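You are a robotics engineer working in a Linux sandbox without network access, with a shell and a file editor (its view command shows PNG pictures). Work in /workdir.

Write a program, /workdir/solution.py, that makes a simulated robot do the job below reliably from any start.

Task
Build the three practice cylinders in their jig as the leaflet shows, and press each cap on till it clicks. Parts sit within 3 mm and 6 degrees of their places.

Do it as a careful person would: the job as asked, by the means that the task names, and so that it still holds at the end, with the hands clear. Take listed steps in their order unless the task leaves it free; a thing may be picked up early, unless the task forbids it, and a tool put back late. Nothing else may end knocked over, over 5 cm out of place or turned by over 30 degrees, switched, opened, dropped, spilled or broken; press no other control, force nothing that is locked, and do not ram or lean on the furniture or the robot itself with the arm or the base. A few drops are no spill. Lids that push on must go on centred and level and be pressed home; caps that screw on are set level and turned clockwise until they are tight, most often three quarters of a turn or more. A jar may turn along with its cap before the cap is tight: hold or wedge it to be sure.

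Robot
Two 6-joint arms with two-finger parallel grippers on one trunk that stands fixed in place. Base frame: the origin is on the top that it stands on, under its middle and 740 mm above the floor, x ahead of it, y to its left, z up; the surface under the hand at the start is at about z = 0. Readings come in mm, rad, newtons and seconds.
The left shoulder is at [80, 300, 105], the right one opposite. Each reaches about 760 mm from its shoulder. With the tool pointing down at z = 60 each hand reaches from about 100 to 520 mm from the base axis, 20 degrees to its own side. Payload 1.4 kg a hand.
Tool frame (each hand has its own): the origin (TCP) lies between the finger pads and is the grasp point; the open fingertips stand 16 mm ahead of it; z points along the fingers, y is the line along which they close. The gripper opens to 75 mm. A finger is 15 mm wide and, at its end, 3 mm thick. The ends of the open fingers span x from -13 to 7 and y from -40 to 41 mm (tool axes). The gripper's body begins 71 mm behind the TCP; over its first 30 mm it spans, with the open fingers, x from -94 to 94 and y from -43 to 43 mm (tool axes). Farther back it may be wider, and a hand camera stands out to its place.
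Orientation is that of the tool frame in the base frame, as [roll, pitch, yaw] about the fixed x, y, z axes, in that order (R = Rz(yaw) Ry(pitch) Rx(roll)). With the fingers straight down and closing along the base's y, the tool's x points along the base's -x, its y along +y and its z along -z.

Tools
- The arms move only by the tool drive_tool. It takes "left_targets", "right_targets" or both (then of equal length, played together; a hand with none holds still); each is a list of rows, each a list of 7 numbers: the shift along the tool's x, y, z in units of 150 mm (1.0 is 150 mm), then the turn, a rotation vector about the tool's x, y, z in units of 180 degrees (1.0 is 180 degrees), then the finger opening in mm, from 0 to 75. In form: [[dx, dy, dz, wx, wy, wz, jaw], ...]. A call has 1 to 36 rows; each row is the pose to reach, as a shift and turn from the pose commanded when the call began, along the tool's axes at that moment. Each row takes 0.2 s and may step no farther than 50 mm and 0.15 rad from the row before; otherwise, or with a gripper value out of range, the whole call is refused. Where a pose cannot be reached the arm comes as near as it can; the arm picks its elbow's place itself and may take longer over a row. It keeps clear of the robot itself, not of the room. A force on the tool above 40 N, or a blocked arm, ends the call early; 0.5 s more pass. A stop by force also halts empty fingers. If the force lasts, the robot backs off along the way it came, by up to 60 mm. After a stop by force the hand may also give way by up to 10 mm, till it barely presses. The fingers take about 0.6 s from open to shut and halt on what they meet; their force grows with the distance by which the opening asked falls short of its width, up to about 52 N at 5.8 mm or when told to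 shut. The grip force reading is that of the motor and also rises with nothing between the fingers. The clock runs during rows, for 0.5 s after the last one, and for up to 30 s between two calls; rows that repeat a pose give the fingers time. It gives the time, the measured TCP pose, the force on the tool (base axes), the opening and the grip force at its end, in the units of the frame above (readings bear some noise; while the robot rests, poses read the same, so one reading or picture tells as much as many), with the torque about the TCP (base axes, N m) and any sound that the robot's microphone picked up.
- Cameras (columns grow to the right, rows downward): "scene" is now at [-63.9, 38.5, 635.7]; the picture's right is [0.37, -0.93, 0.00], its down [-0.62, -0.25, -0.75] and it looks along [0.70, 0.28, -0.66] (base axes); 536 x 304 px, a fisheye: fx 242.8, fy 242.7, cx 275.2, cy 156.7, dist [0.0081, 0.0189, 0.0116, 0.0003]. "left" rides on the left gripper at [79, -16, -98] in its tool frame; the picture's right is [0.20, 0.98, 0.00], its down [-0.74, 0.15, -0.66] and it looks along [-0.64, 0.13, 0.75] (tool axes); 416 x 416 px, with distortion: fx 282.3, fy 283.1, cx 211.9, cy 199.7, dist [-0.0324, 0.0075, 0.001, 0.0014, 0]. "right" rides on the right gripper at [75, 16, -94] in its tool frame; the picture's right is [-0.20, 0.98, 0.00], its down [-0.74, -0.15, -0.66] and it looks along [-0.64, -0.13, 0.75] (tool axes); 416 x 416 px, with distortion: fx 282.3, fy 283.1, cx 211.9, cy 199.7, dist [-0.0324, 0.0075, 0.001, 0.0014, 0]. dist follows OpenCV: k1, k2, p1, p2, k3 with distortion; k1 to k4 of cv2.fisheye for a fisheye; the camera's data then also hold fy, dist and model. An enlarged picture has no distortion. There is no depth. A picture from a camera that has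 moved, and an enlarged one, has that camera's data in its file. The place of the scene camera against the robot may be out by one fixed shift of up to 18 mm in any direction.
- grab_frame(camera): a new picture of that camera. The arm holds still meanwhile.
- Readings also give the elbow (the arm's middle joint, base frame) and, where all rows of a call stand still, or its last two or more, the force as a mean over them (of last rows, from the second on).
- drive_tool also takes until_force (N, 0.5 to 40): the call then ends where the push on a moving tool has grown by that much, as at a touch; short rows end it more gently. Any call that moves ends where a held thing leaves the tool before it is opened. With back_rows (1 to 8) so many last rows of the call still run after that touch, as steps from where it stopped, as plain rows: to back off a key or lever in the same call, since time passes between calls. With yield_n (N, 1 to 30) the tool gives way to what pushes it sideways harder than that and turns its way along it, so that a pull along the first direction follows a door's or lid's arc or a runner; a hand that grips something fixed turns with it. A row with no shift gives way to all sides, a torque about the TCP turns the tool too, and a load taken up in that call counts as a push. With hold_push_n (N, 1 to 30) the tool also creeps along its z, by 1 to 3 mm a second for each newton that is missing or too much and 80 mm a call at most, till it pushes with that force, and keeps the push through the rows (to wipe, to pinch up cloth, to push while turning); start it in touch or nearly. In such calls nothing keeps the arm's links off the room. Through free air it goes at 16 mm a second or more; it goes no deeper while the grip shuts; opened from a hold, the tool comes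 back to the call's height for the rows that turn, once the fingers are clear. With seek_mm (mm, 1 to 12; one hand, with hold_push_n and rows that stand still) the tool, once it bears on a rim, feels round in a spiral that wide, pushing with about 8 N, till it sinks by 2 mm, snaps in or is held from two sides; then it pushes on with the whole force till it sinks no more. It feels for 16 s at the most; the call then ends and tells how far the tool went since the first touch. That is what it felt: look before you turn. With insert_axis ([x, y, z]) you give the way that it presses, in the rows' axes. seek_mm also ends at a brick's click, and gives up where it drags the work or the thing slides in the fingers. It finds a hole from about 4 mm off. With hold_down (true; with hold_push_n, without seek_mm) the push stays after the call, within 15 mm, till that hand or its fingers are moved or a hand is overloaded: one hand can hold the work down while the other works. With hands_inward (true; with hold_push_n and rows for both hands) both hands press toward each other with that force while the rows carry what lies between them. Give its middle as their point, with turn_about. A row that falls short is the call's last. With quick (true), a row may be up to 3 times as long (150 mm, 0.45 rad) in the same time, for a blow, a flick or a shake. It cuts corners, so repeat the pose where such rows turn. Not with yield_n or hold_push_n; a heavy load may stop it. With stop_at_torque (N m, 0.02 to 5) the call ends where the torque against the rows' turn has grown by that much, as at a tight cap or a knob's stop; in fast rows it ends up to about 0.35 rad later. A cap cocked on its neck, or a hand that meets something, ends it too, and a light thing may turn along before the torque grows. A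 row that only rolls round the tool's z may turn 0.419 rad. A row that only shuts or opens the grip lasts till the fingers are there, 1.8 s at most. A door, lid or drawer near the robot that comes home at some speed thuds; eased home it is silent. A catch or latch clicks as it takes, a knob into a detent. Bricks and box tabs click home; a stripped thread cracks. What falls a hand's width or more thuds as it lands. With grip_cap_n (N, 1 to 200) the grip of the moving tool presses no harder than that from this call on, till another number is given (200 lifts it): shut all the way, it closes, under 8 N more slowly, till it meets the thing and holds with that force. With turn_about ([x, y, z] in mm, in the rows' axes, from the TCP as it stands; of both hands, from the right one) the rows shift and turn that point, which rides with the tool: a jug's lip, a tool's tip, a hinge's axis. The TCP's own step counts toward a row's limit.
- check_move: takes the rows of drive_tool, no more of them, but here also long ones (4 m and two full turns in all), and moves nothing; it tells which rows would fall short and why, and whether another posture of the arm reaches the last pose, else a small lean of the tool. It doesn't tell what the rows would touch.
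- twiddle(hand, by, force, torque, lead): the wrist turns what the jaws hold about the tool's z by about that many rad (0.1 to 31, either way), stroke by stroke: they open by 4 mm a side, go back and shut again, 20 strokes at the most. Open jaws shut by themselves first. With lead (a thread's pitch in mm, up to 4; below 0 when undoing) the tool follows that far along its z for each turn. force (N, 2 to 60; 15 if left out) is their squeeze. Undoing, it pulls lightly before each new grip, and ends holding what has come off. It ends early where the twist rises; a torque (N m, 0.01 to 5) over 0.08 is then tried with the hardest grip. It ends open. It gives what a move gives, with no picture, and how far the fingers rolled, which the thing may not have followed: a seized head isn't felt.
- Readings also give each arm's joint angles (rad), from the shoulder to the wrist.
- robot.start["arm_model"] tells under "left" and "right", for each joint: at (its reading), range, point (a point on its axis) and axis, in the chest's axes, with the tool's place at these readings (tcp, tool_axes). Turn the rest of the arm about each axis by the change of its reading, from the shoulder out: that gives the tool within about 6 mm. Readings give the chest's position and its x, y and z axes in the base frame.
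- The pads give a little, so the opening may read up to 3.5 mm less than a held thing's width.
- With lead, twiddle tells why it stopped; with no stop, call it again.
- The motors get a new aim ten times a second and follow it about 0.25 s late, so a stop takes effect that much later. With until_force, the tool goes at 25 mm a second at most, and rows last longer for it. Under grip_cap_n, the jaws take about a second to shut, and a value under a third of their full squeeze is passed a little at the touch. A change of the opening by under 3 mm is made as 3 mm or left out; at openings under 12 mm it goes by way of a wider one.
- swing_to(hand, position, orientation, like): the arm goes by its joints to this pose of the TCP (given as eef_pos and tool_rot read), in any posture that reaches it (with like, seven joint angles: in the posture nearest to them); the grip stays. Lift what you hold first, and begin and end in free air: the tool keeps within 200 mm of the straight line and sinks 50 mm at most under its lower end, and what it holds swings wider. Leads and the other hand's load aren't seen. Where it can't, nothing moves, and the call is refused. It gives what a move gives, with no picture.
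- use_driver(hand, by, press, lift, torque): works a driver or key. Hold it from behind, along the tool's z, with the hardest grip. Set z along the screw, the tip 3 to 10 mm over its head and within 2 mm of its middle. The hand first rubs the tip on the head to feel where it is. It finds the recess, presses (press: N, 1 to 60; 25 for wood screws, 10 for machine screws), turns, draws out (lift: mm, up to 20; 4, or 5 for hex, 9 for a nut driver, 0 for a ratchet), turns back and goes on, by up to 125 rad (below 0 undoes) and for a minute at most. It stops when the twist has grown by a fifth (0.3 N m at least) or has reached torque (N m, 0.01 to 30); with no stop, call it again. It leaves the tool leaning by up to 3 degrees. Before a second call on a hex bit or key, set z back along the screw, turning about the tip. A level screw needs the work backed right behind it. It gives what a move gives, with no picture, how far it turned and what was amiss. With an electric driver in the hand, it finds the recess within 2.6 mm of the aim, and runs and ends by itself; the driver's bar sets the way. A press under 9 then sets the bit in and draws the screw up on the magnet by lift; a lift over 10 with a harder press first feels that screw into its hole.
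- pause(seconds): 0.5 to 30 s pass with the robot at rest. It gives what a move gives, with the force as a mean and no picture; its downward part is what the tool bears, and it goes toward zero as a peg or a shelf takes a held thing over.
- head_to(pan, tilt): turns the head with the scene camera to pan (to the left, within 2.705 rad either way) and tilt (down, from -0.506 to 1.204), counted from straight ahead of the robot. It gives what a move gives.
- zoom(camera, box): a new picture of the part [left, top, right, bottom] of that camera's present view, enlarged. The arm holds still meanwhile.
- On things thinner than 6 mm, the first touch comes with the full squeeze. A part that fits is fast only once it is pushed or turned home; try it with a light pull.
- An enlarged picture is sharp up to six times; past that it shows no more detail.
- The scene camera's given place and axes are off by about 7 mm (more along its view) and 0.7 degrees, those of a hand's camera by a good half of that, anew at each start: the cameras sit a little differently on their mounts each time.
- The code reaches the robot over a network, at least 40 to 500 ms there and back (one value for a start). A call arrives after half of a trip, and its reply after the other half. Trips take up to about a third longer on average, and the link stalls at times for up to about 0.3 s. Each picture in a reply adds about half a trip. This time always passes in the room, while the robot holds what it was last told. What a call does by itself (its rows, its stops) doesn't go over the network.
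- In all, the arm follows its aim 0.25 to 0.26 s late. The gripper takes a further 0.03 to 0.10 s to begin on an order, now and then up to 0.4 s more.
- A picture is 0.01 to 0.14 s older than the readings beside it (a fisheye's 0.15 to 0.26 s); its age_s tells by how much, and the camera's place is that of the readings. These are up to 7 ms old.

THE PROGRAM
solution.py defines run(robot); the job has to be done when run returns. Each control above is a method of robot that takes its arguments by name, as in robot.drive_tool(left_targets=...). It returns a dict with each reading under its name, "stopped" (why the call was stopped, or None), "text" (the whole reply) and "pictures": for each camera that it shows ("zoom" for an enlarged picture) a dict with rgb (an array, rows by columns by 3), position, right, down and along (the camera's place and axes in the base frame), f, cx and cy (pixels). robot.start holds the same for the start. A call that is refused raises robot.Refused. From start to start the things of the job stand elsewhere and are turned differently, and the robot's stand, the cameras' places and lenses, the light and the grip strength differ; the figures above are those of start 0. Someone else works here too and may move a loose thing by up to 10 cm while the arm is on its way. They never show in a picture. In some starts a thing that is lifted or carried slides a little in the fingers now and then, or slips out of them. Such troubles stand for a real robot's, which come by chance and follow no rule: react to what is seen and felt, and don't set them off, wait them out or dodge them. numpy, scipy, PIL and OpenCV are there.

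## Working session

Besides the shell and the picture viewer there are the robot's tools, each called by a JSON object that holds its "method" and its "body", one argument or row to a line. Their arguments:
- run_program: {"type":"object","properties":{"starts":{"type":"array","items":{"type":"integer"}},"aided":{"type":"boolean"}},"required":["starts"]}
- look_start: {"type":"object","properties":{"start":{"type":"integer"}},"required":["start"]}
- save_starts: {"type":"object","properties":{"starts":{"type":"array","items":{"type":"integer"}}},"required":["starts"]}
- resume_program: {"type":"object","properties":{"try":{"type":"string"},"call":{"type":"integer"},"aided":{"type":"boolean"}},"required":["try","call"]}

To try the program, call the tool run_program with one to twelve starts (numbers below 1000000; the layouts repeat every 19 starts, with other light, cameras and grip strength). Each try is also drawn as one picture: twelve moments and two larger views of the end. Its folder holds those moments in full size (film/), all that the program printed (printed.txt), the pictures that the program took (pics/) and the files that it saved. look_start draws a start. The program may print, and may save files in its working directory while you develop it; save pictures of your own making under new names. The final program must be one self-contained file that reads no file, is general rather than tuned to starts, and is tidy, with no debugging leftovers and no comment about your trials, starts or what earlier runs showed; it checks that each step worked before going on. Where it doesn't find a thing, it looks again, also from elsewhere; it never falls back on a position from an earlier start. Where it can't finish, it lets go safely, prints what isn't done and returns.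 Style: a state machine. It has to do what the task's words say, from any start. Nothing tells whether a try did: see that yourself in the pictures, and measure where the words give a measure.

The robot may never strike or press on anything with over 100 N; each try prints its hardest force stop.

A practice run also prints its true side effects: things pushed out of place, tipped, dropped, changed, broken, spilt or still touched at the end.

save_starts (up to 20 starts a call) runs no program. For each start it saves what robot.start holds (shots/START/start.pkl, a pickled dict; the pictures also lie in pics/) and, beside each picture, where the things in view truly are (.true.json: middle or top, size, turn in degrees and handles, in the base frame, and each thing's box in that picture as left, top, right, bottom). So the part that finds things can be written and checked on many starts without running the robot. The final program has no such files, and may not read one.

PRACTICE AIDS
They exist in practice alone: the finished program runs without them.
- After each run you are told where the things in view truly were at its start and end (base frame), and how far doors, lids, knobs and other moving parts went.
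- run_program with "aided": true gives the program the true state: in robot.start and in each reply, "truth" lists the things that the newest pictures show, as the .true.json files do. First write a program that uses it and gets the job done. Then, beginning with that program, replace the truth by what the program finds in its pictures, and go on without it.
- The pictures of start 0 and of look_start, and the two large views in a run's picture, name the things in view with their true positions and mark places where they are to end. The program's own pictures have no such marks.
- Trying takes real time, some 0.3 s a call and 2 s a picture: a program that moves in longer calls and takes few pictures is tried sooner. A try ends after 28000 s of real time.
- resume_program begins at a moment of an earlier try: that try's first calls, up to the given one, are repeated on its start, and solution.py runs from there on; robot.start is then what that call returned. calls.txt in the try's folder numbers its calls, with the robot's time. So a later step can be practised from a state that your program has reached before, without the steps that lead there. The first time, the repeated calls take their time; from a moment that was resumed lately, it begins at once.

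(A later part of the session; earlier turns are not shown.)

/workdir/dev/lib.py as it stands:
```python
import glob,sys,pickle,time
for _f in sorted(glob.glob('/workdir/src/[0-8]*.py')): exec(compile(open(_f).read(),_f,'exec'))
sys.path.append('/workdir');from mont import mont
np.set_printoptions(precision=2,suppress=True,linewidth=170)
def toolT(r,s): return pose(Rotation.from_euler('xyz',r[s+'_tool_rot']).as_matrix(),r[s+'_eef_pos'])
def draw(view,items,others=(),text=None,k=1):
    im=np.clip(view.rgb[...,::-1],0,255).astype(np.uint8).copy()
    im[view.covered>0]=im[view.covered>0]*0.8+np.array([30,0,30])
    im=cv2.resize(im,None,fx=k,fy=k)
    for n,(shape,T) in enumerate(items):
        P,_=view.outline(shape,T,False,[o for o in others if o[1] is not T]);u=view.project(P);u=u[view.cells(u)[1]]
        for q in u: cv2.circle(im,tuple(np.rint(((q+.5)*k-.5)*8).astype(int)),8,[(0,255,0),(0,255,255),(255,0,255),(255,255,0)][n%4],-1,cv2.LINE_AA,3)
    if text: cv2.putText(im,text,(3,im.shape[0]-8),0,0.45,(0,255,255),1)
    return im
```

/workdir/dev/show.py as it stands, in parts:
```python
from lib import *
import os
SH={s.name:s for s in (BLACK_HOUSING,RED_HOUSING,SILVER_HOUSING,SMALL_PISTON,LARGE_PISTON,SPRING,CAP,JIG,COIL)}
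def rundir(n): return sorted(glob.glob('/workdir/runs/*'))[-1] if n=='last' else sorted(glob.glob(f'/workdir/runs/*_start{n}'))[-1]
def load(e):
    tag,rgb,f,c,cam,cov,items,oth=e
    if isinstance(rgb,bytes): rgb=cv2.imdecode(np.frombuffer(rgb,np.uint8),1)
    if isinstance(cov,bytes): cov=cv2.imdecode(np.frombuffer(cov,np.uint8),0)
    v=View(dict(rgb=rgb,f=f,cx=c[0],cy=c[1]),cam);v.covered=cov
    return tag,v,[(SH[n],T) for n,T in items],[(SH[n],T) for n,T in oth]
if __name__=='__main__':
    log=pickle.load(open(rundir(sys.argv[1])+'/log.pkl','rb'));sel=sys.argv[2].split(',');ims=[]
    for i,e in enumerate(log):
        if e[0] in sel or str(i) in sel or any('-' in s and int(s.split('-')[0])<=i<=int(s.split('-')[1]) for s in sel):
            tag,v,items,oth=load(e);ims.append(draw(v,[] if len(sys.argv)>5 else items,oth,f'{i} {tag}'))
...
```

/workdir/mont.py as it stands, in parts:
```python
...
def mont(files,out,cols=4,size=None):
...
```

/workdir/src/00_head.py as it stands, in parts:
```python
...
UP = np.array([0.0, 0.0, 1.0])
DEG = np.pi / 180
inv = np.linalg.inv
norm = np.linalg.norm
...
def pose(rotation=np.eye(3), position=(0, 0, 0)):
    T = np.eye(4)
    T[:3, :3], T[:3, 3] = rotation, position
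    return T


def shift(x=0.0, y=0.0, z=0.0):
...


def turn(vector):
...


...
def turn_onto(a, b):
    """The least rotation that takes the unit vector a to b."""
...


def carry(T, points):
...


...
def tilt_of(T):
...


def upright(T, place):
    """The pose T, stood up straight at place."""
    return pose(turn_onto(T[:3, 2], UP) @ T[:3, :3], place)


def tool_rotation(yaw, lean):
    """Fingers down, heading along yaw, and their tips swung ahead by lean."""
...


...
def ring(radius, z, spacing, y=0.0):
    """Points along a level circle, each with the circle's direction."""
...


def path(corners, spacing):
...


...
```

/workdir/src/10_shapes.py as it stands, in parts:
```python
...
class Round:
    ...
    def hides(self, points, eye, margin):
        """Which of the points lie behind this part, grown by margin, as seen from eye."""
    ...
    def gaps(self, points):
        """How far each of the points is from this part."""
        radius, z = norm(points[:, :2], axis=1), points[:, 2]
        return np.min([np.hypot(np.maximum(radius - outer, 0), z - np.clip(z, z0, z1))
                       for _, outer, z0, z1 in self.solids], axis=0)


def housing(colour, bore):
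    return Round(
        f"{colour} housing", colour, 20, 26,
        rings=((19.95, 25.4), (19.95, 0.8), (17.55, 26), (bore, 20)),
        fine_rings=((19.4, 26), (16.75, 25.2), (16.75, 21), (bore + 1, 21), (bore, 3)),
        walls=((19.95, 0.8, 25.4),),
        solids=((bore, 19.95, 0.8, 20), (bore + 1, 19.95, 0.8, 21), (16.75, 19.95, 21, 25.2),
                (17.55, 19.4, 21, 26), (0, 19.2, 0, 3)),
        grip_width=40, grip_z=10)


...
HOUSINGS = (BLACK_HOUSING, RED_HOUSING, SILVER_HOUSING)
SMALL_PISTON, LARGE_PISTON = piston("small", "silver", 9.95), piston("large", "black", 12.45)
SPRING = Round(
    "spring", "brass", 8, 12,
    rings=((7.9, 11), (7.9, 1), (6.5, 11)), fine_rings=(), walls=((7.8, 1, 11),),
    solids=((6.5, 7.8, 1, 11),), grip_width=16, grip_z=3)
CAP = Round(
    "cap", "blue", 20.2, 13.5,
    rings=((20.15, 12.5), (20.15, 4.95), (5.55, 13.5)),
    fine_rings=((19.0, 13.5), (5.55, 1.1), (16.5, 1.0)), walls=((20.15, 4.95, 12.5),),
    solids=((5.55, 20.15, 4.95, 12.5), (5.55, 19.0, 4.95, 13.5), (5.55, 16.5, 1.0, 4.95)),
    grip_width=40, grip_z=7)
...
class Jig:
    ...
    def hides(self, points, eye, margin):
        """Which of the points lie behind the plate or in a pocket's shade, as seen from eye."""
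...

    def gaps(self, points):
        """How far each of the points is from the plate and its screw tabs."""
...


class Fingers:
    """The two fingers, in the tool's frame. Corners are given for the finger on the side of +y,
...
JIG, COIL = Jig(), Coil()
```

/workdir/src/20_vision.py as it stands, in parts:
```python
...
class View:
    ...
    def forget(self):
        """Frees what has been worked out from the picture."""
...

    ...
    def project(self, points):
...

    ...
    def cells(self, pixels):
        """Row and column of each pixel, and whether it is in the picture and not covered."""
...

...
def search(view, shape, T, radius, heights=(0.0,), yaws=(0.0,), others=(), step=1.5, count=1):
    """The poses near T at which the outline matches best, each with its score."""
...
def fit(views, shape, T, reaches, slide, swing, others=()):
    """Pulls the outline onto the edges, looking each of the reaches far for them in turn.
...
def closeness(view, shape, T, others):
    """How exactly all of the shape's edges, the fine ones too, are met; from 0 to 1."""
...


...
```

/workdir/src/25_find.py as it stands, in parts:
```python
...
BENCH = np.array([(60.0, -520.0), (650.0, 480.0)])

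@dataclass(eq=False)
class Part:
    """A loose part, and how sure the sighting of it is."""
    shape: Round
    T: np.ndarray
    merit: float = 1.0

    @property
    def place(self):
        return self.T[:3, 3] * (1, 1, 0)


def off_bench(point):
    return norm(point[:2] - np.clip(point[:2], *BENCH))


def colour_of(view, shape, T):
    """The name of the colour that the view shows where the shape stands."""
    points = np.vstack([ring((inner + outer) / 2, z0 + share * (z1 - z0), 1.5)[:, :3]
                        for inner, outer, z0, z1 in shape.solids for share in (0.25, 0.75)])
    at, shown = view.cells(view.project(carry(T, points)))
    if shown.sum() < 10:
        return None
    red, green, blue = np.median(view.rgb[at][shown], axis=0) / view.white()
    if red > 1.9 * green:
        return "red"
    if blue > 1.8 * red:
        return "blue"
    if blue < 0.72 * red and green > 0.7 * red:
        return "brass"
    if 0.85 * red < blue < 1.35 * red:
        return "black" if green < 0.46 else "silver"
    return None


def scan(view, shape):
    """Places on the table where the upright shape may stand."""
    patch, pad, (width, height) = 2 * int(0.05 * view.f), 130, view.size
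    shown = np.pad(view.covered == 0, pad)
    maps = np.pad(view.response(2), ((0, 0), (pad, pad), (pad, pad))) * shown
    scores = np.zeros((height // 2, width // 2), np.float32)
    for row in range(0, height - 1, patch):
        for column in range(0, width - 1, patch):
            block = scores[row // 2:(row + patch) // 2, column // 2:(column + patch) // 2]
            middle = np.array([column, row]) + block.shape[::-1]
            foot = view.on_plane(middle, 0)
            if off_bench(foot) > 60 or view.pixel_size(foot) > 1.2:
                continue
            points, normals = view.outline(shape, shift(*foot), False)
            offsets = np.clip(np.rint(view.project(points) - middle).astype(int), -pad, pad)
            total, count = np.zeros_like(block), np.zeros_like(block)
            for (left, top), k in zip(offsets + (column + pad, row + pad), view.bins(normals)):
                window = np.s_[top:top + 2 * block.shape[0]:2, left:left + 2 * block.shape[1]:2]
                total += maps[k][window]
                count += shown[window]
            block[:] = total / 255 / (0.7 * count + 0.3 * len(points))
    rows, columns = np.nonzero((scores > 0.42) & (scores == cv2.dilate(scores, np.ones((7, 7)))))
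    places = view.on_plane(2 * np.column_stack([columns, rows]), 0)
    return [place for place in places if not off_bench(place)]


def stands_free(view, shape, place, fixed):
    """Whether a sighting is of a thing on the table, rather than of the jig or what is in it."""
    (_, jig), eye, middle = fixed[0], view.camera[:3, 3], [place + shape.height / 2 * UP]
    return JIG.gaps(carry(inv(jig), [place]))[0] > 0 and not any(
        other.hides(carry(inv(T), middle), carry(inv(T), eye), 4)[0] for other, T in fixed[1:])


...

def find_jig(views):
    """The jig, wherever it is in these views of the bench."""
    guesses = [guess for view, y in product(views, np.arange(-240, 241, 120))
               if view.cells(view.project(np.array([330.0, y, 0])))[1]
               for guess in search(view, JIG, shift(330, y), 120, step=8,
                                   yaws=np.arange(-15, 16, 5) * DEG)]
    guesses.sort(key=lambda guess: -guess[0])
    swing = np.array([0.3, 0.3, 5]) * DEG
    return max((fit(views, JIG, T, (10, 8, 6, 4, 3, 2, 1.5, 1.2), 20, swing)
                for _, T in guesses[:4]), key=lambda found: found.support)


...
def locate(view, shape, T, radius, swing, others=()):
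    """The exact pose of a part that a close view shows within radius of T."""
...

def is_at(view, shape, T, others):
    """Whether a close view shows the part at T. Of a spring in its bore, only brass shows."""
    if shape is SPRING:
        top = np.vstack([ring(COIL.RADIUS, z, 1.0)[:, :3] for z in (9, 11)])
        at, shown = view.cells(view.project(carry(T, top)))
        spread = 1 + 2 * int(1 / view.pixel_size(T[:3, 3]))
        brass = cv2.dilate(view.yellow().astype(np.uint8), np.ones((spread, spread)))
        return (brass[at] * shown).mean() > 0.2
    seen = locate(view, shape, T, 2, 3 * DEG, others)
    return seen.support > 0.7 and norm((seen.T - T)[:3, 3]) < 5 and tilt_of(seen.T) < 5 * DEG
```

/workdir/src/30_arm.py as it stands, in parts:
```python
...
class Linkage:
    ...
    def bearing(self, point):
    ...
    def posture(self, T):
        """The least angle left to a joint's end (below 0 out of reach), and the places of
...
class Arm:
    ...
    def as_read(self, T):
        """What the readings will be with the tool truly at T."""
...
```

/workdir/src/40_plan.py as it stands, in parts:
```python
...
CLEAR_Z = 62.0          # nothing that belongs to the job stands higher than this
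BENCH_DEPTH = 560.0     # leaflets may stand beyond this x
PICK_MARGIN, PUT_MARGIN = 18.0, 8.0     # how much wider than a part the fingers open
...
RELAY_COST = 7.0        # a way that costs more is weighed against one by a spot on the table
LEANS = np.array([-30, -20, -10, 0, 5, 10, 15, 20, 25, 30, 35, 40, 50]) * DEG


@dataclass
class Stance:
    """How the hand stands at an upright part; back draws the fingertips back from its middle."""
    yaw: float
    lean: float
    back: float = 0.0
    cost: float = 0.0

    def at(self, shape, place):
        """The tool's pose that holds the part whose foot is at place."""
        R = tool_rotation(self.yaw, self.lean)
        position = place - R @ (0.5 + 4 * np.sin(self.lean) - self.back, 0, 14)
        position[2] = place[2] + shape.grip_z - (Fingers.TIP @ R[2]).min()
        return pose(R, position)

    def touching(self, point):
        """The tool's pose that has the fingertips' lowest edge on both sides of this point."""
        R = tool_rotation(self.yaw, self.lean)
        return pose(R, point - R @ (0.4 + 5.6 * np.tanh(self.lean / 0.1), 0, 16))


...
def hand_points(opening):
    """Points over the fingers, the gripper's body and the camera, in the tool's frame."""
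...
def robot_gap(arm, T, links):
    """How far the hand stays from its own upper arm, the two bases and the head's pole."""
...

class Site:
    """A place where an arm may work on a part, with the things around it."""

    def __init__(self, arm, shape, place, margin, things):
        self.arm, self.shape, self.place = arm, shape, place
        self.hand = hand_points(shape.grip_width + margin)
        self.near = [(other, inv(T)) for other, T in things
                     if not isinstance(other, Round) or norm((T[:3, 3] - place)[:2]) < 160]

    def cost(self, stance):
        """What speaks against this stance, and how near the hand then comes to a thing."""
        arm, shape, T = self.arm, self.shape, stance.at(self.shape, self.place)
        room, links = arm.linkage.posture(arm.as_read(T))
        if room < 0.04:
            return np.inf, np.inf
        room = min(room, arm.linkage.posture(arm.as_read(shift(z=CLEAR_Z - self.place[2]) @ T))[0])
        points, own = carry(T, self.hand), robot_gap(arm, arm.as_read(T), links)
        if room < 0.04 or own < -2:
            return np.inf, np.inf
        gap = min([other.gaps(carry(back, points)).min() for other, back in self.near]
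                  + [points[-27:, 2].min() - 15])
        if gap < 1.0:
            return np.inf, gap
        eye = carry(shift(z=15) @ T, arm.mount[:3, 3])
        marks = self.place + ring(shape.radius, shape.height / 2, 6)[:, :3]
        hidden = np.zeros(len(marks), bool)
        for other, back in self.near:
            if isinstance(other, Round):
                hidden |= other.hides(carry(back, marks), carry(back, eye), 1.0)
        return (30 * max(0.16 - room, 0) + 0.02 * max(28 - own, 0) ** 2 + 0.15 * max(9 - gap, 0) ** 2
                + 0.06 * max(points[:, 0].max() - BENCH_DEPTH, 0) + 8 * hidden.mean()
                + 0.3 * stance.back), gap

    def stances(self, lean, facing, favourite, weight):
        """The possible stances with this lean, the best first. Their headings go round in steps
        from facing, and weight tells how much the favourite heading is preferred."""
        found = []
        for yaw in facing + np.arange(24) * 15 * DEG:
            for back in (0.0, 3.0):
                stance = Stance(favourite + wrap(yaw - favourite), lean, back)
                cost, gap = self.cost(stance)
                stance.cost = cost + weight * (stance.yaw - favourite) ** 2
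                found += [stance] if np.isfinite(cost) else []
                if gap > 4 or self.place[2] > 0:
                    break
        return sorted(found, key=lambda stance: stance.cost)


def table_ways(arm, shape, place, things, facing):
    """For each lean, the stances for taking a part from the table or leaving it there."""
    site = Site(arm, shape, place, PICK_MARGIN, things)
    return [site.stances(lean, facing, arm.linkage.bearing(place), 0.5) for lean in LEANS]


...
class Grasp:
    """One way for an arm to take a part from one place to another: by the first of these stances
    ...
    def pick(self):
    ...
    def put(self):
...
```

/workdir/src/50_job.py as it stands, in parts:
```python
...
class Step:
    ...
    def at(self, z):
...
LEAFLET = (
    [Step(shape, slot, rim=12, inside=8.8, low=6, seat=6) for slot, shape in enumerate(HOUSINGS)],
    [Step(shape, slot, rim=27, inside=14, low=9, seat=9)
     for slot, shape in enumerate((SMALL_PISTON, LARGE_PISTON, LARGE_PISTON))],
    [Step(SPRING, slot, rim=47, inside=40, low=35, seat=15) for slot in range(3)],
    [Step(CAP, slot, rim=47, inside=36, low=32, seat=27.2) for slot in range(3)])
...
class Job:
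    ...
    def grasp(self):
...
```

```bash
cd /workdir && cp -r src src_023 && python3 - <<'EOF'
def sub(p,*pairs):
    s=open(p).read()
    for a,b in pairs:
        assert s.count(a)==1,(p,a,s.count(a))
        s=s.replace(a,b)
    open(p,'w').write(s)
sub('src/00_head.py',('''def upright(T, place):
    """The pose T, stood up straight at place."""
    return pose(turn_onto(T[:3, 2], UP) @ T[:3, :3], place)
''','''def aimed(T, axis, place):
    """The pose T at place, turned no more than it takes to lay its z along axis."""
    return pose(turn_onto(T[:3, 2], axis) @ T[:3, :3], place)
'''))
sub('src/10_shapes.py',('''                       for _, outer, z0, z1 in self.solids], axis=0)

''','''                       for _, outer, z0, z1 in self.solids], axis=0)

    def middle(self, T):
        return carry(T, self.height / 2 * UP)

    def lying(self):
        """Its poses when it lies on its side at the origin, pointing all ways round."""
        slope = np.arctan((self.radius - self.walls[0][0]) / (self.height - 6))
        T = pose(turn([0, np.pi / 2 + slope, 0]), (-self.height / 2, 0, self.radius + 4 * slope))
        return [pose(turn(angle * DEG * UP)) @ T for angle in range(0, 360, 12)]

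'''))
s=open('src/25_find.py').read()
a=s.index('@dataclass(eq=False)');b=s.index('def off_bench')
s=s[:a]+'''@dataclass(eq=False)
class Part:
    """A loose part, and how sure the sighting of it is."""
    shape: Round
    T: np.ndarray
    merit: float = 1.0

    @property
    def place(self):
        return self.T[:3, 3]

    @property
    def toppled(self):
        return tilt_of(self.T) > 45 * DEG

    def distance(self, other):
        return norm((self.shape.middle(self.T) - other.shape.middle(other.T))[:2])


'''+s[b:]
s=s.replace('''def scan(view, shape):
    """Places on the table where the upright shape may stand."""''','''def scan(view, shape, rest):
    """Where on the bench the shape may be in the pose rest."""''')
s=s.replace("points, normals = view.outline(shape, shift(*foot), False)","points, normals = view.outline(shape, shift(*foot) @ rest, False)")
s=s.replace("    return [place for place in places if not off_bench(place)]","    return [shift(*place) @ rest for place in places if not off_bench(place)]")
a=s.index('def stands_free');b=s.index('def find_jig')
s=s[:a]+'''def is_free(view, shape, T, fixed):
    """Whether a sighting is of a loose thing on the table or on top of the jig, rather than of the
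    jig or what is built in it."""
    (_, jig), eye, middle = fixed[0], view.camera[:3, 3], shape.middle(T)[None]
    over_jig = JIG.gaps(carry(inv(jig), middle * (1, 1, 0)))[0] == 0
    raised = middle[0, 2] > max(shape.height / 2 * T[2, 2], shape.radius * (T[2, 2] < 0.7)) + 6
    return over_jig == raised and not any(
        other.hides(carry(inv(S), middle), carry(inv(S), eye), 4)[0] for other, S in fixed[1:])


def sightings(view, fixed, upset):
    """All that looks like a loose part in one view. Parts stand on the table, but those of the
    upset shapes may also lie on their side, or on the jig."""
    rests = [([shape], np.eye(4)) for shape in (CAP, SMALL_PISTON, LARGE_PISTON, SPRING)]
    rests += [(HOUSINGS, np.eye(4))] + [([shape], shift(z=JIG.TOP)) for shape in upset]
    rests += [([shape], shift(z=z) @ T) for shape in upset if shape is not CAP
              for z, T in product((0, JIG.TOP), shape.lying())]
    for shapes, rest in rests:
        kinds, outline = {shape.colour: shape for shape in shapes}, shapes[-1]
        for T in scan(view, outline, rest):
            shape = kinds.get(colour_of(view, outline, T))
            if shape is None or not is_free(view, shape, T, fixed):
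                continue
            score, guess = search(view, shape, T, 4, step=1)[0]
            seen = fit([view], shape, guess, (1.6, 1.4, 1.2), 4, DEG + tilt_of(T) * UP / 15)
            share = seen.seen / len(view.outline(shape, seen.T, False)[0])
            if seen.support > 0.55 and share > 0.5:
                T[:2, 3] = seen.T[:2, 3]
                yield Part(shape, T, score * seen.support * share)
    view.forget()


def find_parts(views, fixed, upset=()):
    """The loose parts, the surest first."""
    parts = []
    for part in sorted((part for view in views for part in sightings(view, fixed, upset)),
                       key=lambda part: -part.merit):
        if all(part.distance(other) > 0.8 * (part.shape.radius + other.shape.radius)
               for other in parts):
            parts.append(part)
    return parts


def find_again(view, part, fixed):
    """Where a hand's view shows a part that was seen before, or None."""
    shape, swing = part.shape, (3 + 7 * part.toppled) * DEG
    guesses = search(view, shape, part.T, 27, (-3, 3), count=4)
    fits = [fit([view], shape, guess, (2.5, 2, 1.5, 1.2), 4, swing)
            for score, guess in guesses if score > max(0.33, 0.8 * guesses[0][0])]
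    fits = [seen for seen in fits
            if seen.support > 0.42 and colour_of(view, shape, seen.T) == shape.colour
            and is_free(view, shape, shift(*(seen.T - part.T)[:2, 3]) @ part.T, fixed)]
    best = max(fits, default=None,
               key=lambda seen: seen.support - 0.01 * norm((seen.T - part.T)[:2, 3]))
    return best and best.T


'''+s[b:]
open('src/25_find.py','w').write(s)
EOF
cat > dev/t_lying.py <<'EOF'
from show import *
run=sys.argv[1];upset=[SH[n] for n in sys.argv[2].split(',')]
log=pickle.load(open(glob.glob(f'/workdir/runs/{run}')[0]+'/log.pkl','rb'))
idx=[i for i,e in enumerate(log) if e[0]=='survey']
first=[load(log[i])[1] for i in idx[:8]]
jig=[T for e in log if e[0]=='jig' for n,T in e[6] if n=='jig'][-1];jig=aimed(jig,UP,jig[:3,3]*(1,1,0))
f=find_jig(first);jig=aimed(f.T,UP,f.T[:3,3]*(1,1,0))
fixed=[(JIG,jig)]+[(s.shape,jig@s.at(s.seat)) for s in LEAFLET[0]]
def show(ps): return [(p.shape.name[:7],*p.shape.middle(p.T).round().astype(int).tolist(),int(np.arctan2(p.T[1,2],p.T[0,2])/DEG) if p.toppled else '^',round(float(p.merit),2)) for p in ps if p.shape in upset]
k=int(sys.argv[3]) if len(sys.argv)>3 else -1
views=[load(log[i])[1] for i in np.array(idx).reshape(-1,8)[k]]
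t=time.time();ps=find_parts(views,fixed,upset);print(run,'scene',round(time.time()-t),show(ps))
if len(sys.argv)>4:
  for i in [i for i,e in enumerate(log) if e[0]=='sweep'][:int(sys.argv[4])]:
    t=time.time();ps=find_parts([load(log[i])[1]],fixed,upset);print('  hand',i,round(time.time()-t),show(ps))
EOF
cd dev; nproc; (for r in 025_start4 025_start5 025_start6 025_start7 024_start0 024_start3; do OMP_NUM_THREADS=1 python3 t_lying.py $r "small piston,large piston" -1 & done; wait)
```

```text
2
025_start6 scene 409 [('large p', 223, -30, 9, 12, 0.66), ('large p', 449, 36, 9, -131, 0.53), ('small p', 293, -126, 20, -84, 0.41), ('small p', 293, -57, 20, -84, 0.39), ('small p', 579, 66, 19, '^', 0.34), ('small p', 644, -229, 8, -84, 0.33), ('small p', 293, -194, 20, -84, 0.3), ('small p', 646, -328, 8, -84, 0.28), ('small p', 641, -17, 19, '^', 0.24), ('small p', 331, -205, 20, 72, 0.24), ('small p', 274, -516, 8, 180, 0.24), ('small p', 628, -35, 8, -12, 0.23), ('large p', 468, 59, 9, 48, 0.22), ('large p', 65, 363, 9, 108, 0.21), ('small p', 642, 20, 8, 84, 0.2), ('small p', 301, -16, 8, 180, 0.19), ('small p', 326, -21, 20, -24, 0.16), ('small p', 630, 4, 8, 59, 0.16), ('small p', 650, 5, 8, -84, 0.15)]
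024_start3 scene 462 [('large p', 305, 32, 31, '^', 0.53), ('small p', 305, -41, 20, -72, 0.52), ('small p', 571, 148, 8, -84, 0.36), ('small p', 295, -118, 20, -84, 0.34), ('small p', 367, -501, 8, -12, 0.32), ('small p', 556, 64, 8, 84, 0.3), ('small p', 643, 88, 8, 36, 0.3), ('small p', 634, -264, 8, -12, 0.3), ('small p', 639, -120, 8, -12, 0.29), ('small p', 613, 71, 8, 96, 0.28), ('small p', 276, -441, 8, -12, 0.26), ('small p', 464, -146, 8, 84, 0.25), ('small p', 635, -83, 8, -24, 0.25), ('small p', 150, 357, 8, -156, 0.25), ('small p', 648, 129, 8, 36, 0.23), ('small p', 290, -13, 8, 84, 0.21), ('small p', 395, -518, 8, -48, 0.21), ('small p', 342, -119, 31, '^', 0.2), ('small p', 555, 15, 8, -84, 0.19), ('small p', 352, -490, 8, -167, 0.19), ('small p', 291, -433, 8, -12, 0.19), ('small p', 553, -45, 8, 84, 0.18), ('small p', 346, -510, 8, 36, 0.18), ('small p', 630, 112, 8, 72, 0.17), ('small p', 298, 15, 20, 84, 0.17), ('small p', 342, 57, 20, 180, 0.12)]
025_start7 scene 486 [('large p', 182, 45, 9, 168, 0.51), ('large p', 503, 181, 9, -72, 0.48), ('small p', 301, 48, 20, 84, 0.4), ('small p', 646, 144, 8, 72, 0.37), ('small p', 140, 357, 8, -156, 0.36), ('small p', 299, 118, 20, 84, 0.35), ('large p', 371, -402, 9, 12, 0.32), ('small p', 101, 332, 8, 36, 0.31), ('small p', 346, -19, 20, 132, 0.31), ('large p', 472, -417, 9, -36, 0.3), ('small p', 627, 119, 8, 96, 0.29), ('small p', 296, -41, 8, 84, 0.28), ('small p', 646, 124, 8, 24, 0.27), ('small p', 293, 142, 8, -84, 0.26), ('small p', 257, -390, 8, -84, 0.25), ('large p', 188, 25, 9, -108, 0.25), ('small p', 620, 210, 8, -167, 0.24), ('small p', 574, 8, 8, -72, 0.23), ('small p', 580, -90, 8, -72, 0.23), ('small p', 648, 189, 8, 84, 0.23), ('small p', 585, -185, 8, -72, 0.23), ('small p', 586, 203, 8, -167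, 0.22), ('small p', 577, -41, 8, -72, 0.22), ('small p', 107, -360, 8, -36, 0.22), ('small p', 92, -370, 8, -108, 0.22), ('small p', 291, 9, 8, -84, 0.21), ('small p', 385, -509, 8, 12, 0.21), ('small p', 364, -425, 8, 96, 0.21), ('small p', 339, 149, 20, 0, 0.21), ('small p', 385, -453, 8, -144, 0.21), ('small p', 205, 18, 8, 48, 0.21), ('small p', 638, 163, 8, 84, 0.21), ('small p', 395, -439, 8, 180, 0.18), ('small p', 355, -48, 20, -72, 0.17), ('small p', 350, 162, 8, 180, 0.13), ('small p', 414, -521, 8, -36, 0.11)]
025_start4 scene 496 [('large p', 535, 99, 9, 24, 0.68), ('small p', 287, -10, 20, 84, 0.46), ('small p', 286, -74, 20, -84, 0.42), ('small p', 642, 25, 8, 24, 0.38), ('small p', 555, 88, 8, -84, 0.36), ('small p', 285, -144, 20, -84, 0.35), ('small p', 635, -198, 8, -84, 0.34), ('small p', 353, -518, 8, 24, 0.32), ('small p', 328, -144, 20, -120, 0.32), ('small p', 626, 7, 8, 84, 0.32), ('large p', 332, -9, 31, '^', 0.31), ('small p', 649, 69, 8, 24, 0.3), ('small p', 118, 380, 8, -156, 0.3), ('small p', 569, -298, 8, 84, 0.29), ('small p', 559, -21, 8, -96, 0.29), ('small p', 621, 35, 8, 96, 0.28), ('small p', 279, -169, 8, 84, 0.28), ('small p', 558, 7, 8, 96, 0.28), ('small p', 613, 103, 8, 180, 0.28), ('small p', 91, -333, 8, -36, 0.27), ('small p', 645, 8, 8, -84, 0.26), ('small p', 643, -295, 19, '^', 0.25), ('small p', 321, 34, 20, 0, 0.25), ('small p', 286, 14, 20, -84, 0.25), ('small p', 633, 74, 8, -96, 0.25), ('small p', 575, -146, 8, 84, 0.24), ('small p', 628, 54, 8, 72, 0.23), ('small p', 648, -127, 8, -12, 0.23), ('small p', 645, 86, 8, 168, 0.23), ('small p', 283, -464, 8, -48, 0.23), ('small p', 299, -513, 8, -72, 0.23), ('small p', 557, -42, 8, -72, 0.23), ('small p', 350, -133, 20, 36, 0.23), ('large p', 345, 13, 21, 48, 0.22), ('small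 p', 384, -523, 19, '^', 0.21), ('small p', 253, -472, 8, -84, 0.21), ('small p', 641, 41, 8, 156, 0.2), ('small p', 269, 10, 8, -84, 0.14)]
024_start0 scene 500 [('large p', 437, -151, 9, -72, 0.52), ('small p', 629, -17, 8, -84, 0.43), ('small p', 296, 26, 20, 84, 0.42), ('large p', 357, -491, 9, 0, 0.36), ('small p', 646, 39, 8, 156, 0.35), ('small p', 644, 257, 8, -96, 0.35), ('small p', 136, 365, 8, -156, 0.35), ('small p', 137, -367, 8, 156, 0.34), ('small p', 288, 52, 8, -84, 0.34), ('small p', 335, -114, 20, 84, 0.34), ('small p', 636, 217, 8, 84, 0.33), ('small p', 627, 280, 8, -167, 0.33), ('small p', 295, -107, 20, -84, 0.33), ('small p', 99, 346, 8, 36, 0.33), ('small p', 564, 0, 8, -84, 0.33), ('small p', 287, -132, 8, 84, 0.32), ('small p', 641, 187, 8, -108, 0.32), ('small p', 625, 48, 8, 59, 0.31), ('small p', 563, 28, 8, 84, 0.31), ('small p', 97, -343, 8, -36, 0.31), ('small p', 648, 2, 8, 0, 0.3), ('small p', 374, -480, 8, 0, 0.3), ('small p', 292, -43, 20, 59, 0.3), ('small p', 561, -141, 19, '^', 0.29), ('small p', 640, -140, 8, -12, 0.29), ('small p', 575, 253, 8, 84, 0.28), ('small p', 171, 69, 8, 48, 0.27), ('small p', 630, 202, 8, -120, 0.27), ('small p', 290, -427, 8, -48, 0.26), ('small p', 570, 174, 8, 72, 0.26), ('small p', 341, -138, 20, 0, 0.26), ('small p', 401, -505, 8, -48, 0.26), ('large p', 337, -41, 21, -156, 0.26), ('small p', 286, -69, 8, -84, 0.25), ('small p', 354, -472, 8, 84, 0.25), ('small p', 339, 71, 8, -12, 0.25), ('small p', 645, 231, 8, 72, 0.25), ('small p', 262, -481, 8, 72, 0.25), ('small p', 274, -423, 8, 180, 0.24), ('small p', 390, -482, 8, -48, 0.24), ('small p', 564, 51, 8, 84, 0.24), ('small p', 553, -95, 8, -84, 0.24), ('small p', 564, 68, 8, 84, 0.24), ('small p', 568, 145, 8, 84, 0.24), ('small p', 553, -126, 8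, -84, 0.24), ('small p', 559, -43, 8, -84, 0.23), ('small p', 119, -480, 8, 59, 0.23), ('small p', 597, 273, 8, 12, 0.23), ('small p', 349, -513, 8, 84, 0.23), ('large p', 261, -518, 9, 84, 0.22), ('small p', 595, -146, 8, 168, 0.22), ('small p', 272, -119, 8, -84, 0.21), ('small p', 171, 86, 8, 12, 0.21), ('small p', 240, -93, 19, '^', 0.21), ('small p', 274, -459, 8, -12, 0.21), ('small p', 298, -144, 20, 156, 0.21), ('small p', 564, 103, 8, 84, 0.2), ('large p', 103, 288, 9, 24, 0.19), ('small p', 254, -431, 8, -96, 0.19), ('small p', 278, 10, 8, -84, 0.16), ('small p', 637, 15, 8, 108, 0.14)]
025_start5 scene 508 [('large p', 214, 25, 9, 0, 0.73), ('small p', 405, 197, 8, -84, 0.45), ('small p', 638, -82, 8, 156, 0.39), ('small p', 627, 91, 8, 36, 0.38), ('small p', 296, -49, 20, 84, 0.37), ('small p', 295, 25, 20, -84, 0.36), ('small p', 340, -120, 20, 132, 0.34), ('large p', 381, -493, 9, -167, 0.34), ('small p', 294, -114, 20, -84, 0.34), ('small p', 282, -493, 8, -12, 0.34), ('small p', 643, 40, 8, -96, 0.33), ('small p', 288, -138, 8, 84, 0.32), ('small p', 535, 141, 8, 84, 0.31), ('small p', 628, -135, 8, -72, 0.31), ('small p', 262, -459, 8, -84, 0.31), ('small p', 588, 164, 8, -167, 0.3), ('large p', 457, -511, 9, -48, 0.3), ('large p', 358, -500, 9, -12, 0.3), ('small p', 629, 135, 8, 24, 0.3), ('small p', 566, -240, 8, -72, 0.29), ('small p', 366, -476, 8, -12, 0.28), ('small p', 609, 75, 8, -72, 0.28), ('small p', 556, -113, 8, -72, 0.28), ('small p', 132, 411, 8, 108, 0.28), ('small p', 287, 39, 8, 84, 0.28), ('small p', 628, 171, 19, '^', 0.27), ('small p', 282, -437, 8, -12, 0.27), ('small p', 611, 168, 19, '^', 0.27), ('small p', 340, 51, 20, 180, 0.27), ('small p', 136, 384, 8, 96, 0.27), ('small p', 609, 117, 8, 84, 0.26), ('small p', 558, 157, 8, 12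, 0.26), ('small p', 620, 63, 8, 0, 0.26), ('small p', 604, 99, 8, 96, 0.26), ('small p', 542, 52, 8, -72, 0.25), ('small p', 403, -510, 8, -48, 0.25), ('small p', 136, -427, 8, -96, 0.25), ('small p', 554, -95, 8, -72, 0.25), ('small p', 627, 113, 8, -36, 0.25), ('small p', 130, -456, 8, -96, 0.24), ('small p', 324, 58, 20, 96, 0.24), ('small p', 540, 76, 8, -72, 0.24), ('small p', 547, -9, 8, -72, 0.24), ('small p', 550, -35, 8, -72, 0.24), ('small p', 561, -176, 8, -72, 0.23), ('small p', 342, -145, 20, 0, 0.23), ('small p', 286, -7, 8, -84, 0.23), ('small p', 304, 67, 8, 180, 0.23), ('small p', 647, -272, 8, 168, 0.22), ('small p', 547, 18, 8, 84, 0.22), ('small p', 308, -136, 20, 84, 0.21), ('small p', 537, 110, 8, 84, 0.21), ('small p', 279, 8, 8, -84, 0.18), ('small p', 639, -59, 8, 0, 0.15), ('large p', 338, 23, 21, 144, 0.14)]
```

```bash
cd /workdir/dev && cat > t_lying.py <<'EOF'
from show import *
CASES={'025_start4':[('large piston',535,99)],'025_start5':[('small piston',405,197),('large piston',214,25)],'025_start6':[('large piston',223,-30),('large piston',449,36)],
'025_start7':[('small piston',202,21),('large piston',182,45),('large piston',503,181)],'024_start0':[('small piston',166,69),('large piston',437,-151)],'024_start3':[('small piston',305,-41),('large piston',305,32)],'024_start1':[('black housing',342,108)]}
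def build():
    out=[]
    for run,cs in CASES.items():
        log=pickle.load(open(f'/workdir/runs/{run}/log.pkl','rb'))
        idx=[i for i,e in enumerate(log) if e[0]=='survey']
        f=find_jig([load(log[i])[1] for i in idx[:8]]);jig=aimed(f.T,UP,f.T[:3,3]*(1,1,0))
        sw=[i for i,e in enumerate(log) if e[0]=='sweep'][-24:]
        for n,x,y in cs:
            def d(i):
                v=load(log[i])[1];u=v.project(np.array([x,y,10.]));pts=v.project(np.array([x,y,10.])+ring(22,0,10)[:,:3])
                return norm(u-(208,170))+1000*(1-v.cells(pts)[1].mean())
            for i in sorted(sw,key=d)[:2]: out.append((run,n,x,y,jig,log[i]))
    pickle.dump(out,open('lying.pkl','wb'))
if __name__=='__main__':
    if not os.path.exists('lying.pkl'): build()
    ims=[]
    for run,n,x,y,jig,e in pickle.load(open('lying.pkl','rb'))[::2]:
        v=load(e)[1];u=v.project(np.array([x,y,10.])).astype(int);u=np.clip(u,90,326)
        ims.append(draw(v,[])[u[1]-90:u[1]+90,u[0]-90:u[0]+90])
    mont(ims,'/workdir/pics/m.png',5,220)
EOF
python3 t_lying.py
```

```text
(no output)
```

View /workdir/pics/m.png

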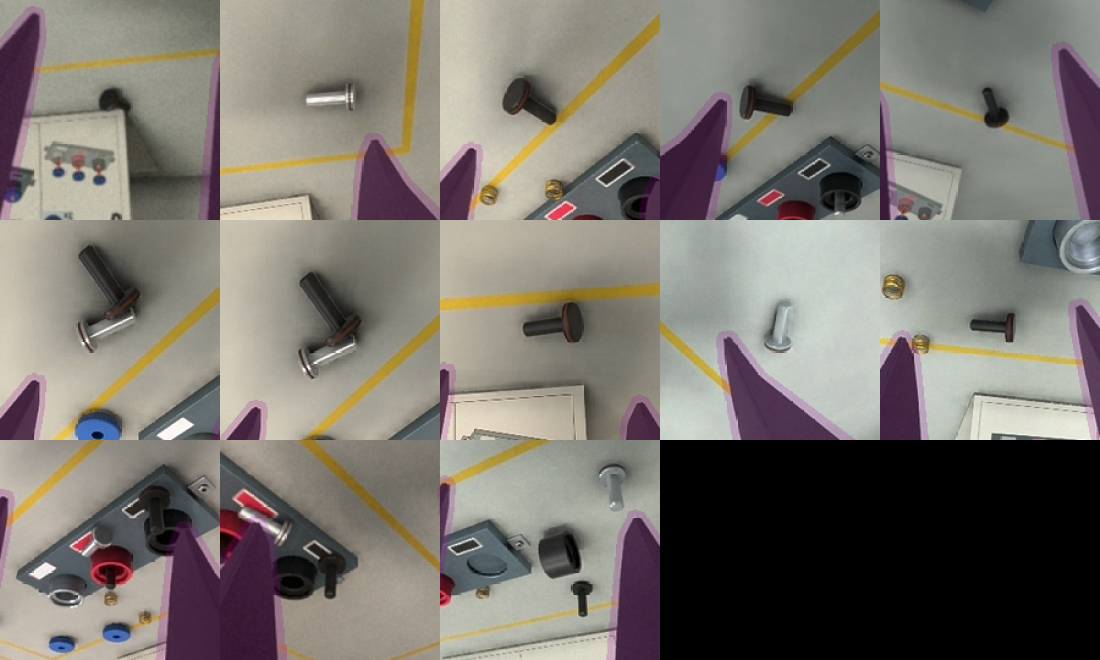

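```bash
cd /workdir/dev && cat > t_lying2.py <<'EOF'
from show import *
cv2.setNumThreads(1)
cases=pickle.load(open('lying.pkl','rb'));part=int(sys.argv[1])
for k,(run,n,x,y,jig,e) in enumerate(cases):
    if k%2!=part: continue
    fixed=[(JIG,jig)]+[(s.shape,jig@s.at(s.seat)) for s in LEAFLET[0]]
    t=time.time();ps=[p for p in find_parts([load(e)[1]],fixed,[SH[n]]) if p.shape is SH[n]]
    print(k,n[:5],round(time.time()-t),[(int(norm(p.shape.middle(p.T)[:2]-(x,y))),int(p.shape.middle(p.T)[2]),round(float(p.merit),2)) for p in ps[:3]],len(ps))
EOF
export OMP_NUM_THREADS=1; python3 t_lying2.py 0 > a0 & python3 t_lying2.py 1 > a1; wait; sort -n a0 a1
```

```text
0 large 14 [(216, 9, 0.26), (241, 9, 0.18)] 2
1 large 13 [] 0
2 small 13 [(10, 7, 0.45), (146, 7, 0.27), (195, 7, 0.13)] 3
3 small 15 [(275, 19, 0.4), (331, 19, 0.31), (326, 19, 0.24)] 5
4 large 15 [(12, 9, 0.44), (67, 9, 0.25), (73, 9, 0.25)] 4
5 large 17 [(1, 9, 0.53), (80, 21, 0.33)] 2
6 large 15 [(5, 9, 0.58), (76, 9, 0.37), (76, 9, 0.32)] 8
7 large 15 [(3, 9, 0.54)] 1
8 large 14 [(6, 9, 0.62), (150, 21, 0.23)] 2
9 large 16 [(15, 9, 0.29), (154, 31, 0.29), (11, 9, 0.24)] 4
10 small 16 [(2, 7, 0.5), (104, 19, 0.39), (140, 19, 0.36)] 5
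11 small 16 [(3, 7, 0.6), (102, 19, 0.33), (178, 7, 0.32)] 15
12 large 15 [(4, 9, 0.3), (20, 9, 0.25), (157, 21, 0.16)] 3
13 large 16 [(5, 9, 0.53), (142, 21, 0.41), (204, 9, 0.29)] 7
14 large 14 [(2, 9, 0.62)] 1
15 large 15 [(3, 9, 0.61), (31, 9, 0.3)] 2
16 small 14 [(7, 7, 0.37), (174, 19, 0.36), (233, 7, 0.26)] 5
17 small 15 [(4, 7, 0.42), (128, 19, 0.38), (164, 7, 0.32)] 5
18 large 12 [(7, 9, 0.44)] 1
19 large 14 [(236, 21, 0.32)] 1
20 small 15 [(18, 19, 0.33), (35, 7, 0.27), (97, 7, 0.26)] 6
21 small 14 [(18, 19, 0.43), (86, 19, 0.33), (129, 7, 0.28)] 6
22 large 14 [(11, 31, 0.45), (32, 9, 0.31), (26, 21, 0.25)] 5
23 large 14 [(18, 19, 0.49), (135, 21, 0.28), (71, 21, 0.22)] 3
24 black 18 [(10, 19, 0.57)] 1
25 black 20 [(96, 31, 0.26)] 1
```

```bash
cd /workdir
python3 - <<'EOF'
def sub(p,*pairs):
    s=open(p).read()
    for a,b in pairs:
        assert s.count(a)==1,(p,a,s.count(a))
        s=s.replace(a,b)
    open(p,'w').write(s)
def between(p,a,b,new):
    s=open(p).read();i=s.index(a);j=s.index(b,i) if b else len(s)
    open(p,'w').write(s[:i]+new+s[j:])
between('src/10_shapes.py','    def lying(self):','\ndef housing(','''    def lowest(self, T):
        return min(carry(T, ring(r, z, 3.0)[:, :3])[:, 2].min() for r, z in self.rings)

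    def rests(self):
        """The poses that it may have after a fall: upright, or on its side any way round."""
        slope = np.arctan((self.radius - self.walls[0][0]) / (self.height - 6))
        T = pose(turn([0, np.pi / 2 + slope, 0]), (-self.height / 2, 0, self.radius + 4 * slope))
        return [np.eye(4)] + [pose(turn(angle * DEG * UP)) @ T for angle in range(0, 360, 12)]

''')
p='src/25_find.py'
between(p,'@dataclass(eq=False)','def colour_of','''@dataclass(eq=False)
class Part:
    """A loose part. merit: how sure the sighting is; doubts: how often it was not borne out;
    handled: the part has been in the fingers, and so it may lie anyhow."""
    shape: Round
    T: np.ndarray
    merit: float = 1.0
    doubts: int = 0
    handled: bool = False

    @property
    def place(self):
        return self.T[:3, 3]

    @property
    def middle(self):
        return self.shape.middle(self.T)

    @property
    def toppled(self):
        return tilt_of(self.T) > 45 * DEG

    def distance(self, other):
        return norm((self.middle - other.middle)[:2])


def outside(area, point):
    return norm(point[:2] - np.clip(point[:2], *area))


''')
sub(p,('''def scan(view, shape, rest):
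    """Where on the bench the shape may be in the pose rest."""''','''def scan(view, shape, rest=np.eye(4), area=BENCH):
    """The poses within area in which the shape may be, if it rests as it does at rest."""'''),
('off_bench(foot) > 60','outside(area, foot) > 60'),('not off_bench(place)','not outside(area, place)'))
between(p,'def is_free','def find_jig','''def stands_free(view, shape, T, fixed):
    """Whether a sighting is of a thing on the table, rather than of the jig or what is in it."""
    (_, jig), eye, middle = fixed[0], view.camera[:3, 3], [shape.middle(T)]
    return JIG.gaps(carry(inv(jig), [T[:3, 3]]))[0] > 0 and not any(
        other.hides(carry(inv(S), middle), carry(inv(S), eye), 4)[0] for other, S in fixed[1:])


def weigh(view, shape, T):
    """The part that may be near T, with the merit of that sighting."""
    score, guess = search(view, shape, T, 4, step=1)[0]
    seen = fit([view], shape, guess, (1.6, 1.4, 1.2), 4, DEG + tilt_of(T) * UP / 15)
    share = seen.seen / max(len(view.outline(shape, seen.T, False)[0]), 1)
    merit = score * seen.support * share if seen.support > 0.55 and share > 0.5 else 0
    return Part(shape, shift(*(seen.T - T)[:2, 3]) @ T, merit)


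def surest(sightings):
    """The surest sighting at each place, the surest of all first."""
    parts = []
    for part in sorted(sightings, key=lambda part: -part.merit):
        if part.merit and all(part.distance(other) > 0.8 * (part.shape.radius + other.shape.radius)
                              for other in parts):
            parts.append(part)
    return parts


def find_parts(views, fixed):
    """The parts that stand on the table."""
    sightings = []
    for view in views:
        for shapes in (HOUSINGS, [CAP], [SMALL_PISTON], [LARGE_PISTON], [SPRING]):
            kinds, outline = {shape.colour: shape for shape in shapes}, shapes[-1]
            for T in scan(view, outline):
                shape = kinds.get(colour_of(view, outline, T))
                if shape and stands_free(view, shape, T, fixed):
                    sightings.append(weigh(view, shape, T))
        view.forget()
    return surest(sightings)


def find_fallen(view, shape, near):
    """What may be a part that has fallen near that point, onto the table or the jig."""
    area = near[:2] + np.array([[-110], [110]])
    return surest(weigh(view, shape, T) for z, rest in product((0, JIG.TOP), shape.rests())
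                  for T in scan(view, shape, shift(z=z) @ rest, area)
                  if colour_of(view, shape, T) == shape.colour)


def find_again(view, part, fixed):
    """Where a hand's view shows a part that was seen before, or None."""
    shape = part.shape
    guesses = search(view, shape, part.T, 27, (-3, 3), count=4)
    fits = [fit([view], shape, guess, (2.5, 2, 1.5, 1.2), 4, 3 * DEG)
            for score, guess in guesses if score > max(0.33, 0.8 * guesses[0][0])]
    fits = [seen for seen in fits
            if seen.support > 0.42 and colour_of(view, shape, seen.T) == shape.colour
            and (part.handled or stands_free(view, shape, seen.T, fixed))]
    best = max(fits, default=None,
               key=lambda seen: seen.support - 0.01 * norm((seen.T - part.T)[:2, 3]))
    return best and best.T


''')
sub(p,('''def is_at(view''','''def make_out(view, shape, middle, others):
    """The pose of a part that may lie anyhow, if a close view shows one near that point."""
    guesses = [search(view, shape, shift(*middle - shape.middle(rest)) @ rest, 12, (-8, 0, 8),
                      others=others)[0] for rest in shape.rests()]
    guesses = guesses[:1] + sorted(guesses[1:], key=lambda guess: -guess[0])[:3]
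    fits = [locate(view, shape, T, 4, 10 * DEG, others) for _, T in guesses]
    merits = [closeness(view, COIL if shape is SPRING else shape, seen.T, others) for seen in fits]
    seen = fits[np.argmax(merits)]
    if seen.support < 0.7 or max(merits) < 0.45 or colour_of(view, shape, seen.T) != shape.colour:
        return None
    T = aimed(np.eye(4), seen.T[:3, 2] if tilt_of(seen.T) > 10 * DEG else UP, seen.T[:3, 3])
    return shift(z=-shape.lowest(T) + 0.8) @ T if shape.lowest(T) < 7 else T


def is_at(view'''))

p='src/40_plan.py'
between(p,'LEANS = ','    def touching','''LEANS = np.array([-30, -20, -10, 0, 5, 10, 15, 20, 25, 30, 35, 40, 50]) * DEG
TOPPLED_LEANS = np.arange(-130, 131, 10) * DEG


@dataclass
class Stance:
    """How the hand stands at a part, in the part's frame; back draws the fingertips back from its
    middle."""
    yaw: float
    lean: float
    back: float = 0.0
    cost: float = 0.0

    def at(self, part):
        """The tool's pose that holds the part."""
        R = tool_rotation(self.yaw, self.lean)
        position = -R @ (0.5 + 4 * np.sin(self.lean) - self.back, 0, 14)
        position[2] = part.shape.grip_z - (Fingers.TIP @ R[2]).min()
        return part.T @ pose(R, position)

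''')
between(p,'class Site:','    def stances','''class Site:
    """A part that an arm may work on, with the things around it."""

    def __init__(self, arm, part, margin, things):
        self.arm, self.part, shape = arm, part, part.shape
        self.hand = hand_points(shape.grip_width + margin)
        self.marks = carry(part.T, ring(shape.radius, shape.height / 2, 6)[:, :3])
        self.near = [(other, inv(T)) for other, T in things
                     if not isinstance(other, Round) or norm((T - part.T)[:2, 3]) < 160]

    def cost(self, stance):
        """What speaks against this stance, and how near the hand then comes to a thing."""
        arm, T = self.arm, stance.at(self.part)
        points, lifted = carry(T, self.hand), shift(z=CLEAR_Z - self.part.place[2]) @ T
        room, links = arm.linkage.posture(arm.as_read(T))
        if room < 0.04 or points[:, 2].min() < 0.5:
            return np.inf, np.inf
        room = min(room, arm.linkage.posture(arm.as_read(lifted))[0])
        own = robot_gap(arm, arm.as_read(T), links)
        if room < 0.04 or own < -2:
            return np.inf, np.inf
        gap = min([other.gaps(carry(back, points)).min() for other, back in self.near]
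                  + [points[-27:, 2].min() - 15])
        if gap < 1.0:
            return np.inf, gap
        eye, hidden = carry(shift(z=15) @ T, arm.mount[:3, 3]), np.zeros(len(self.marks), bool)
        for other, back in self.near:
            if isinstance(other, Round):
                hidden |= other.hides(carry(back, self.marks), carry(back, eye), 1.0)
        return (30 * max(0.16 - room, 0) + 0.02 * max(28 - own, 0) ** 2
                + 0.15 * max(9 - gap, 0) ** 2 + 0.06 * max(points[:, 0].max() - BENCH_DEPTH, 0)
                + 8 * hidden.mean() + 0.3 * stance.back), gap

''')
sub(p,('self.place[2] > 0','self.part.place[2] > 2'))
between(p,'def table_ways','@dataclass\nclass Grasp','''def table_ways(arm, part, things, facing):
    """For each lean, the stances for taking a part from the table or leaving it there. One that
    was not made out before is seen from another side."""
    site = Site(arm, part, PICK_MARGIN, things)
    if part.toppled:
        facing = np.arctan2(part.T[1, 2], part.T[0, 2])
        return [site.stances(lean, facing, facing, 0) for lean in TOPPLED_LEANS]
    favourite = arm.linkage.bearing(part.place) + 0.7 * part.doubts
    return [site.stances(lean, facing, favourite, 0.5) for lean in LEANS]


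def jig_ways(arm, part, things, facing):
    """The same for putting it into the jig, whose labels are best seen when facing it."""
    site = Site(arm, part, PUT_MARGIN, things)
    return [site.stances(lean, facing, facing, 2.0) for lean in LEANS if -DEG < lean < 28 * DEG]


''')
between(p,'    @property\n    def cost',None,'''    @property
    def slant(self):
        """How far the part is from upright when it is let go."""
        return abs(self.pick.lean - self.put.lean)

    @property
    def cost(self):
        if not (self.picks and self.puts):
            return np.inf
        return (self.pick.cost + self.put.cost + 30 * self.slant ** 2
                + 12 * (self.put.lean - 8 * DEG) ** 2)


def best_grasp(pick_ways, put_ways, slant=0.0):
    """The best arm and lean, from the ways that each arm has at the two places."""
    grasps = [Grasp(arm, picks, puts) for arm in pick_ways
              for picks, puts in product(pick_ways[arm], put_ways[arm]) if picks and puts]
    return min((grasp for grasp in grasps if grasp.slant <= slant), key=lambda grasp: grasp.cost,
               default=Grasp())


''')
EOF
```

```text
(no output)
```

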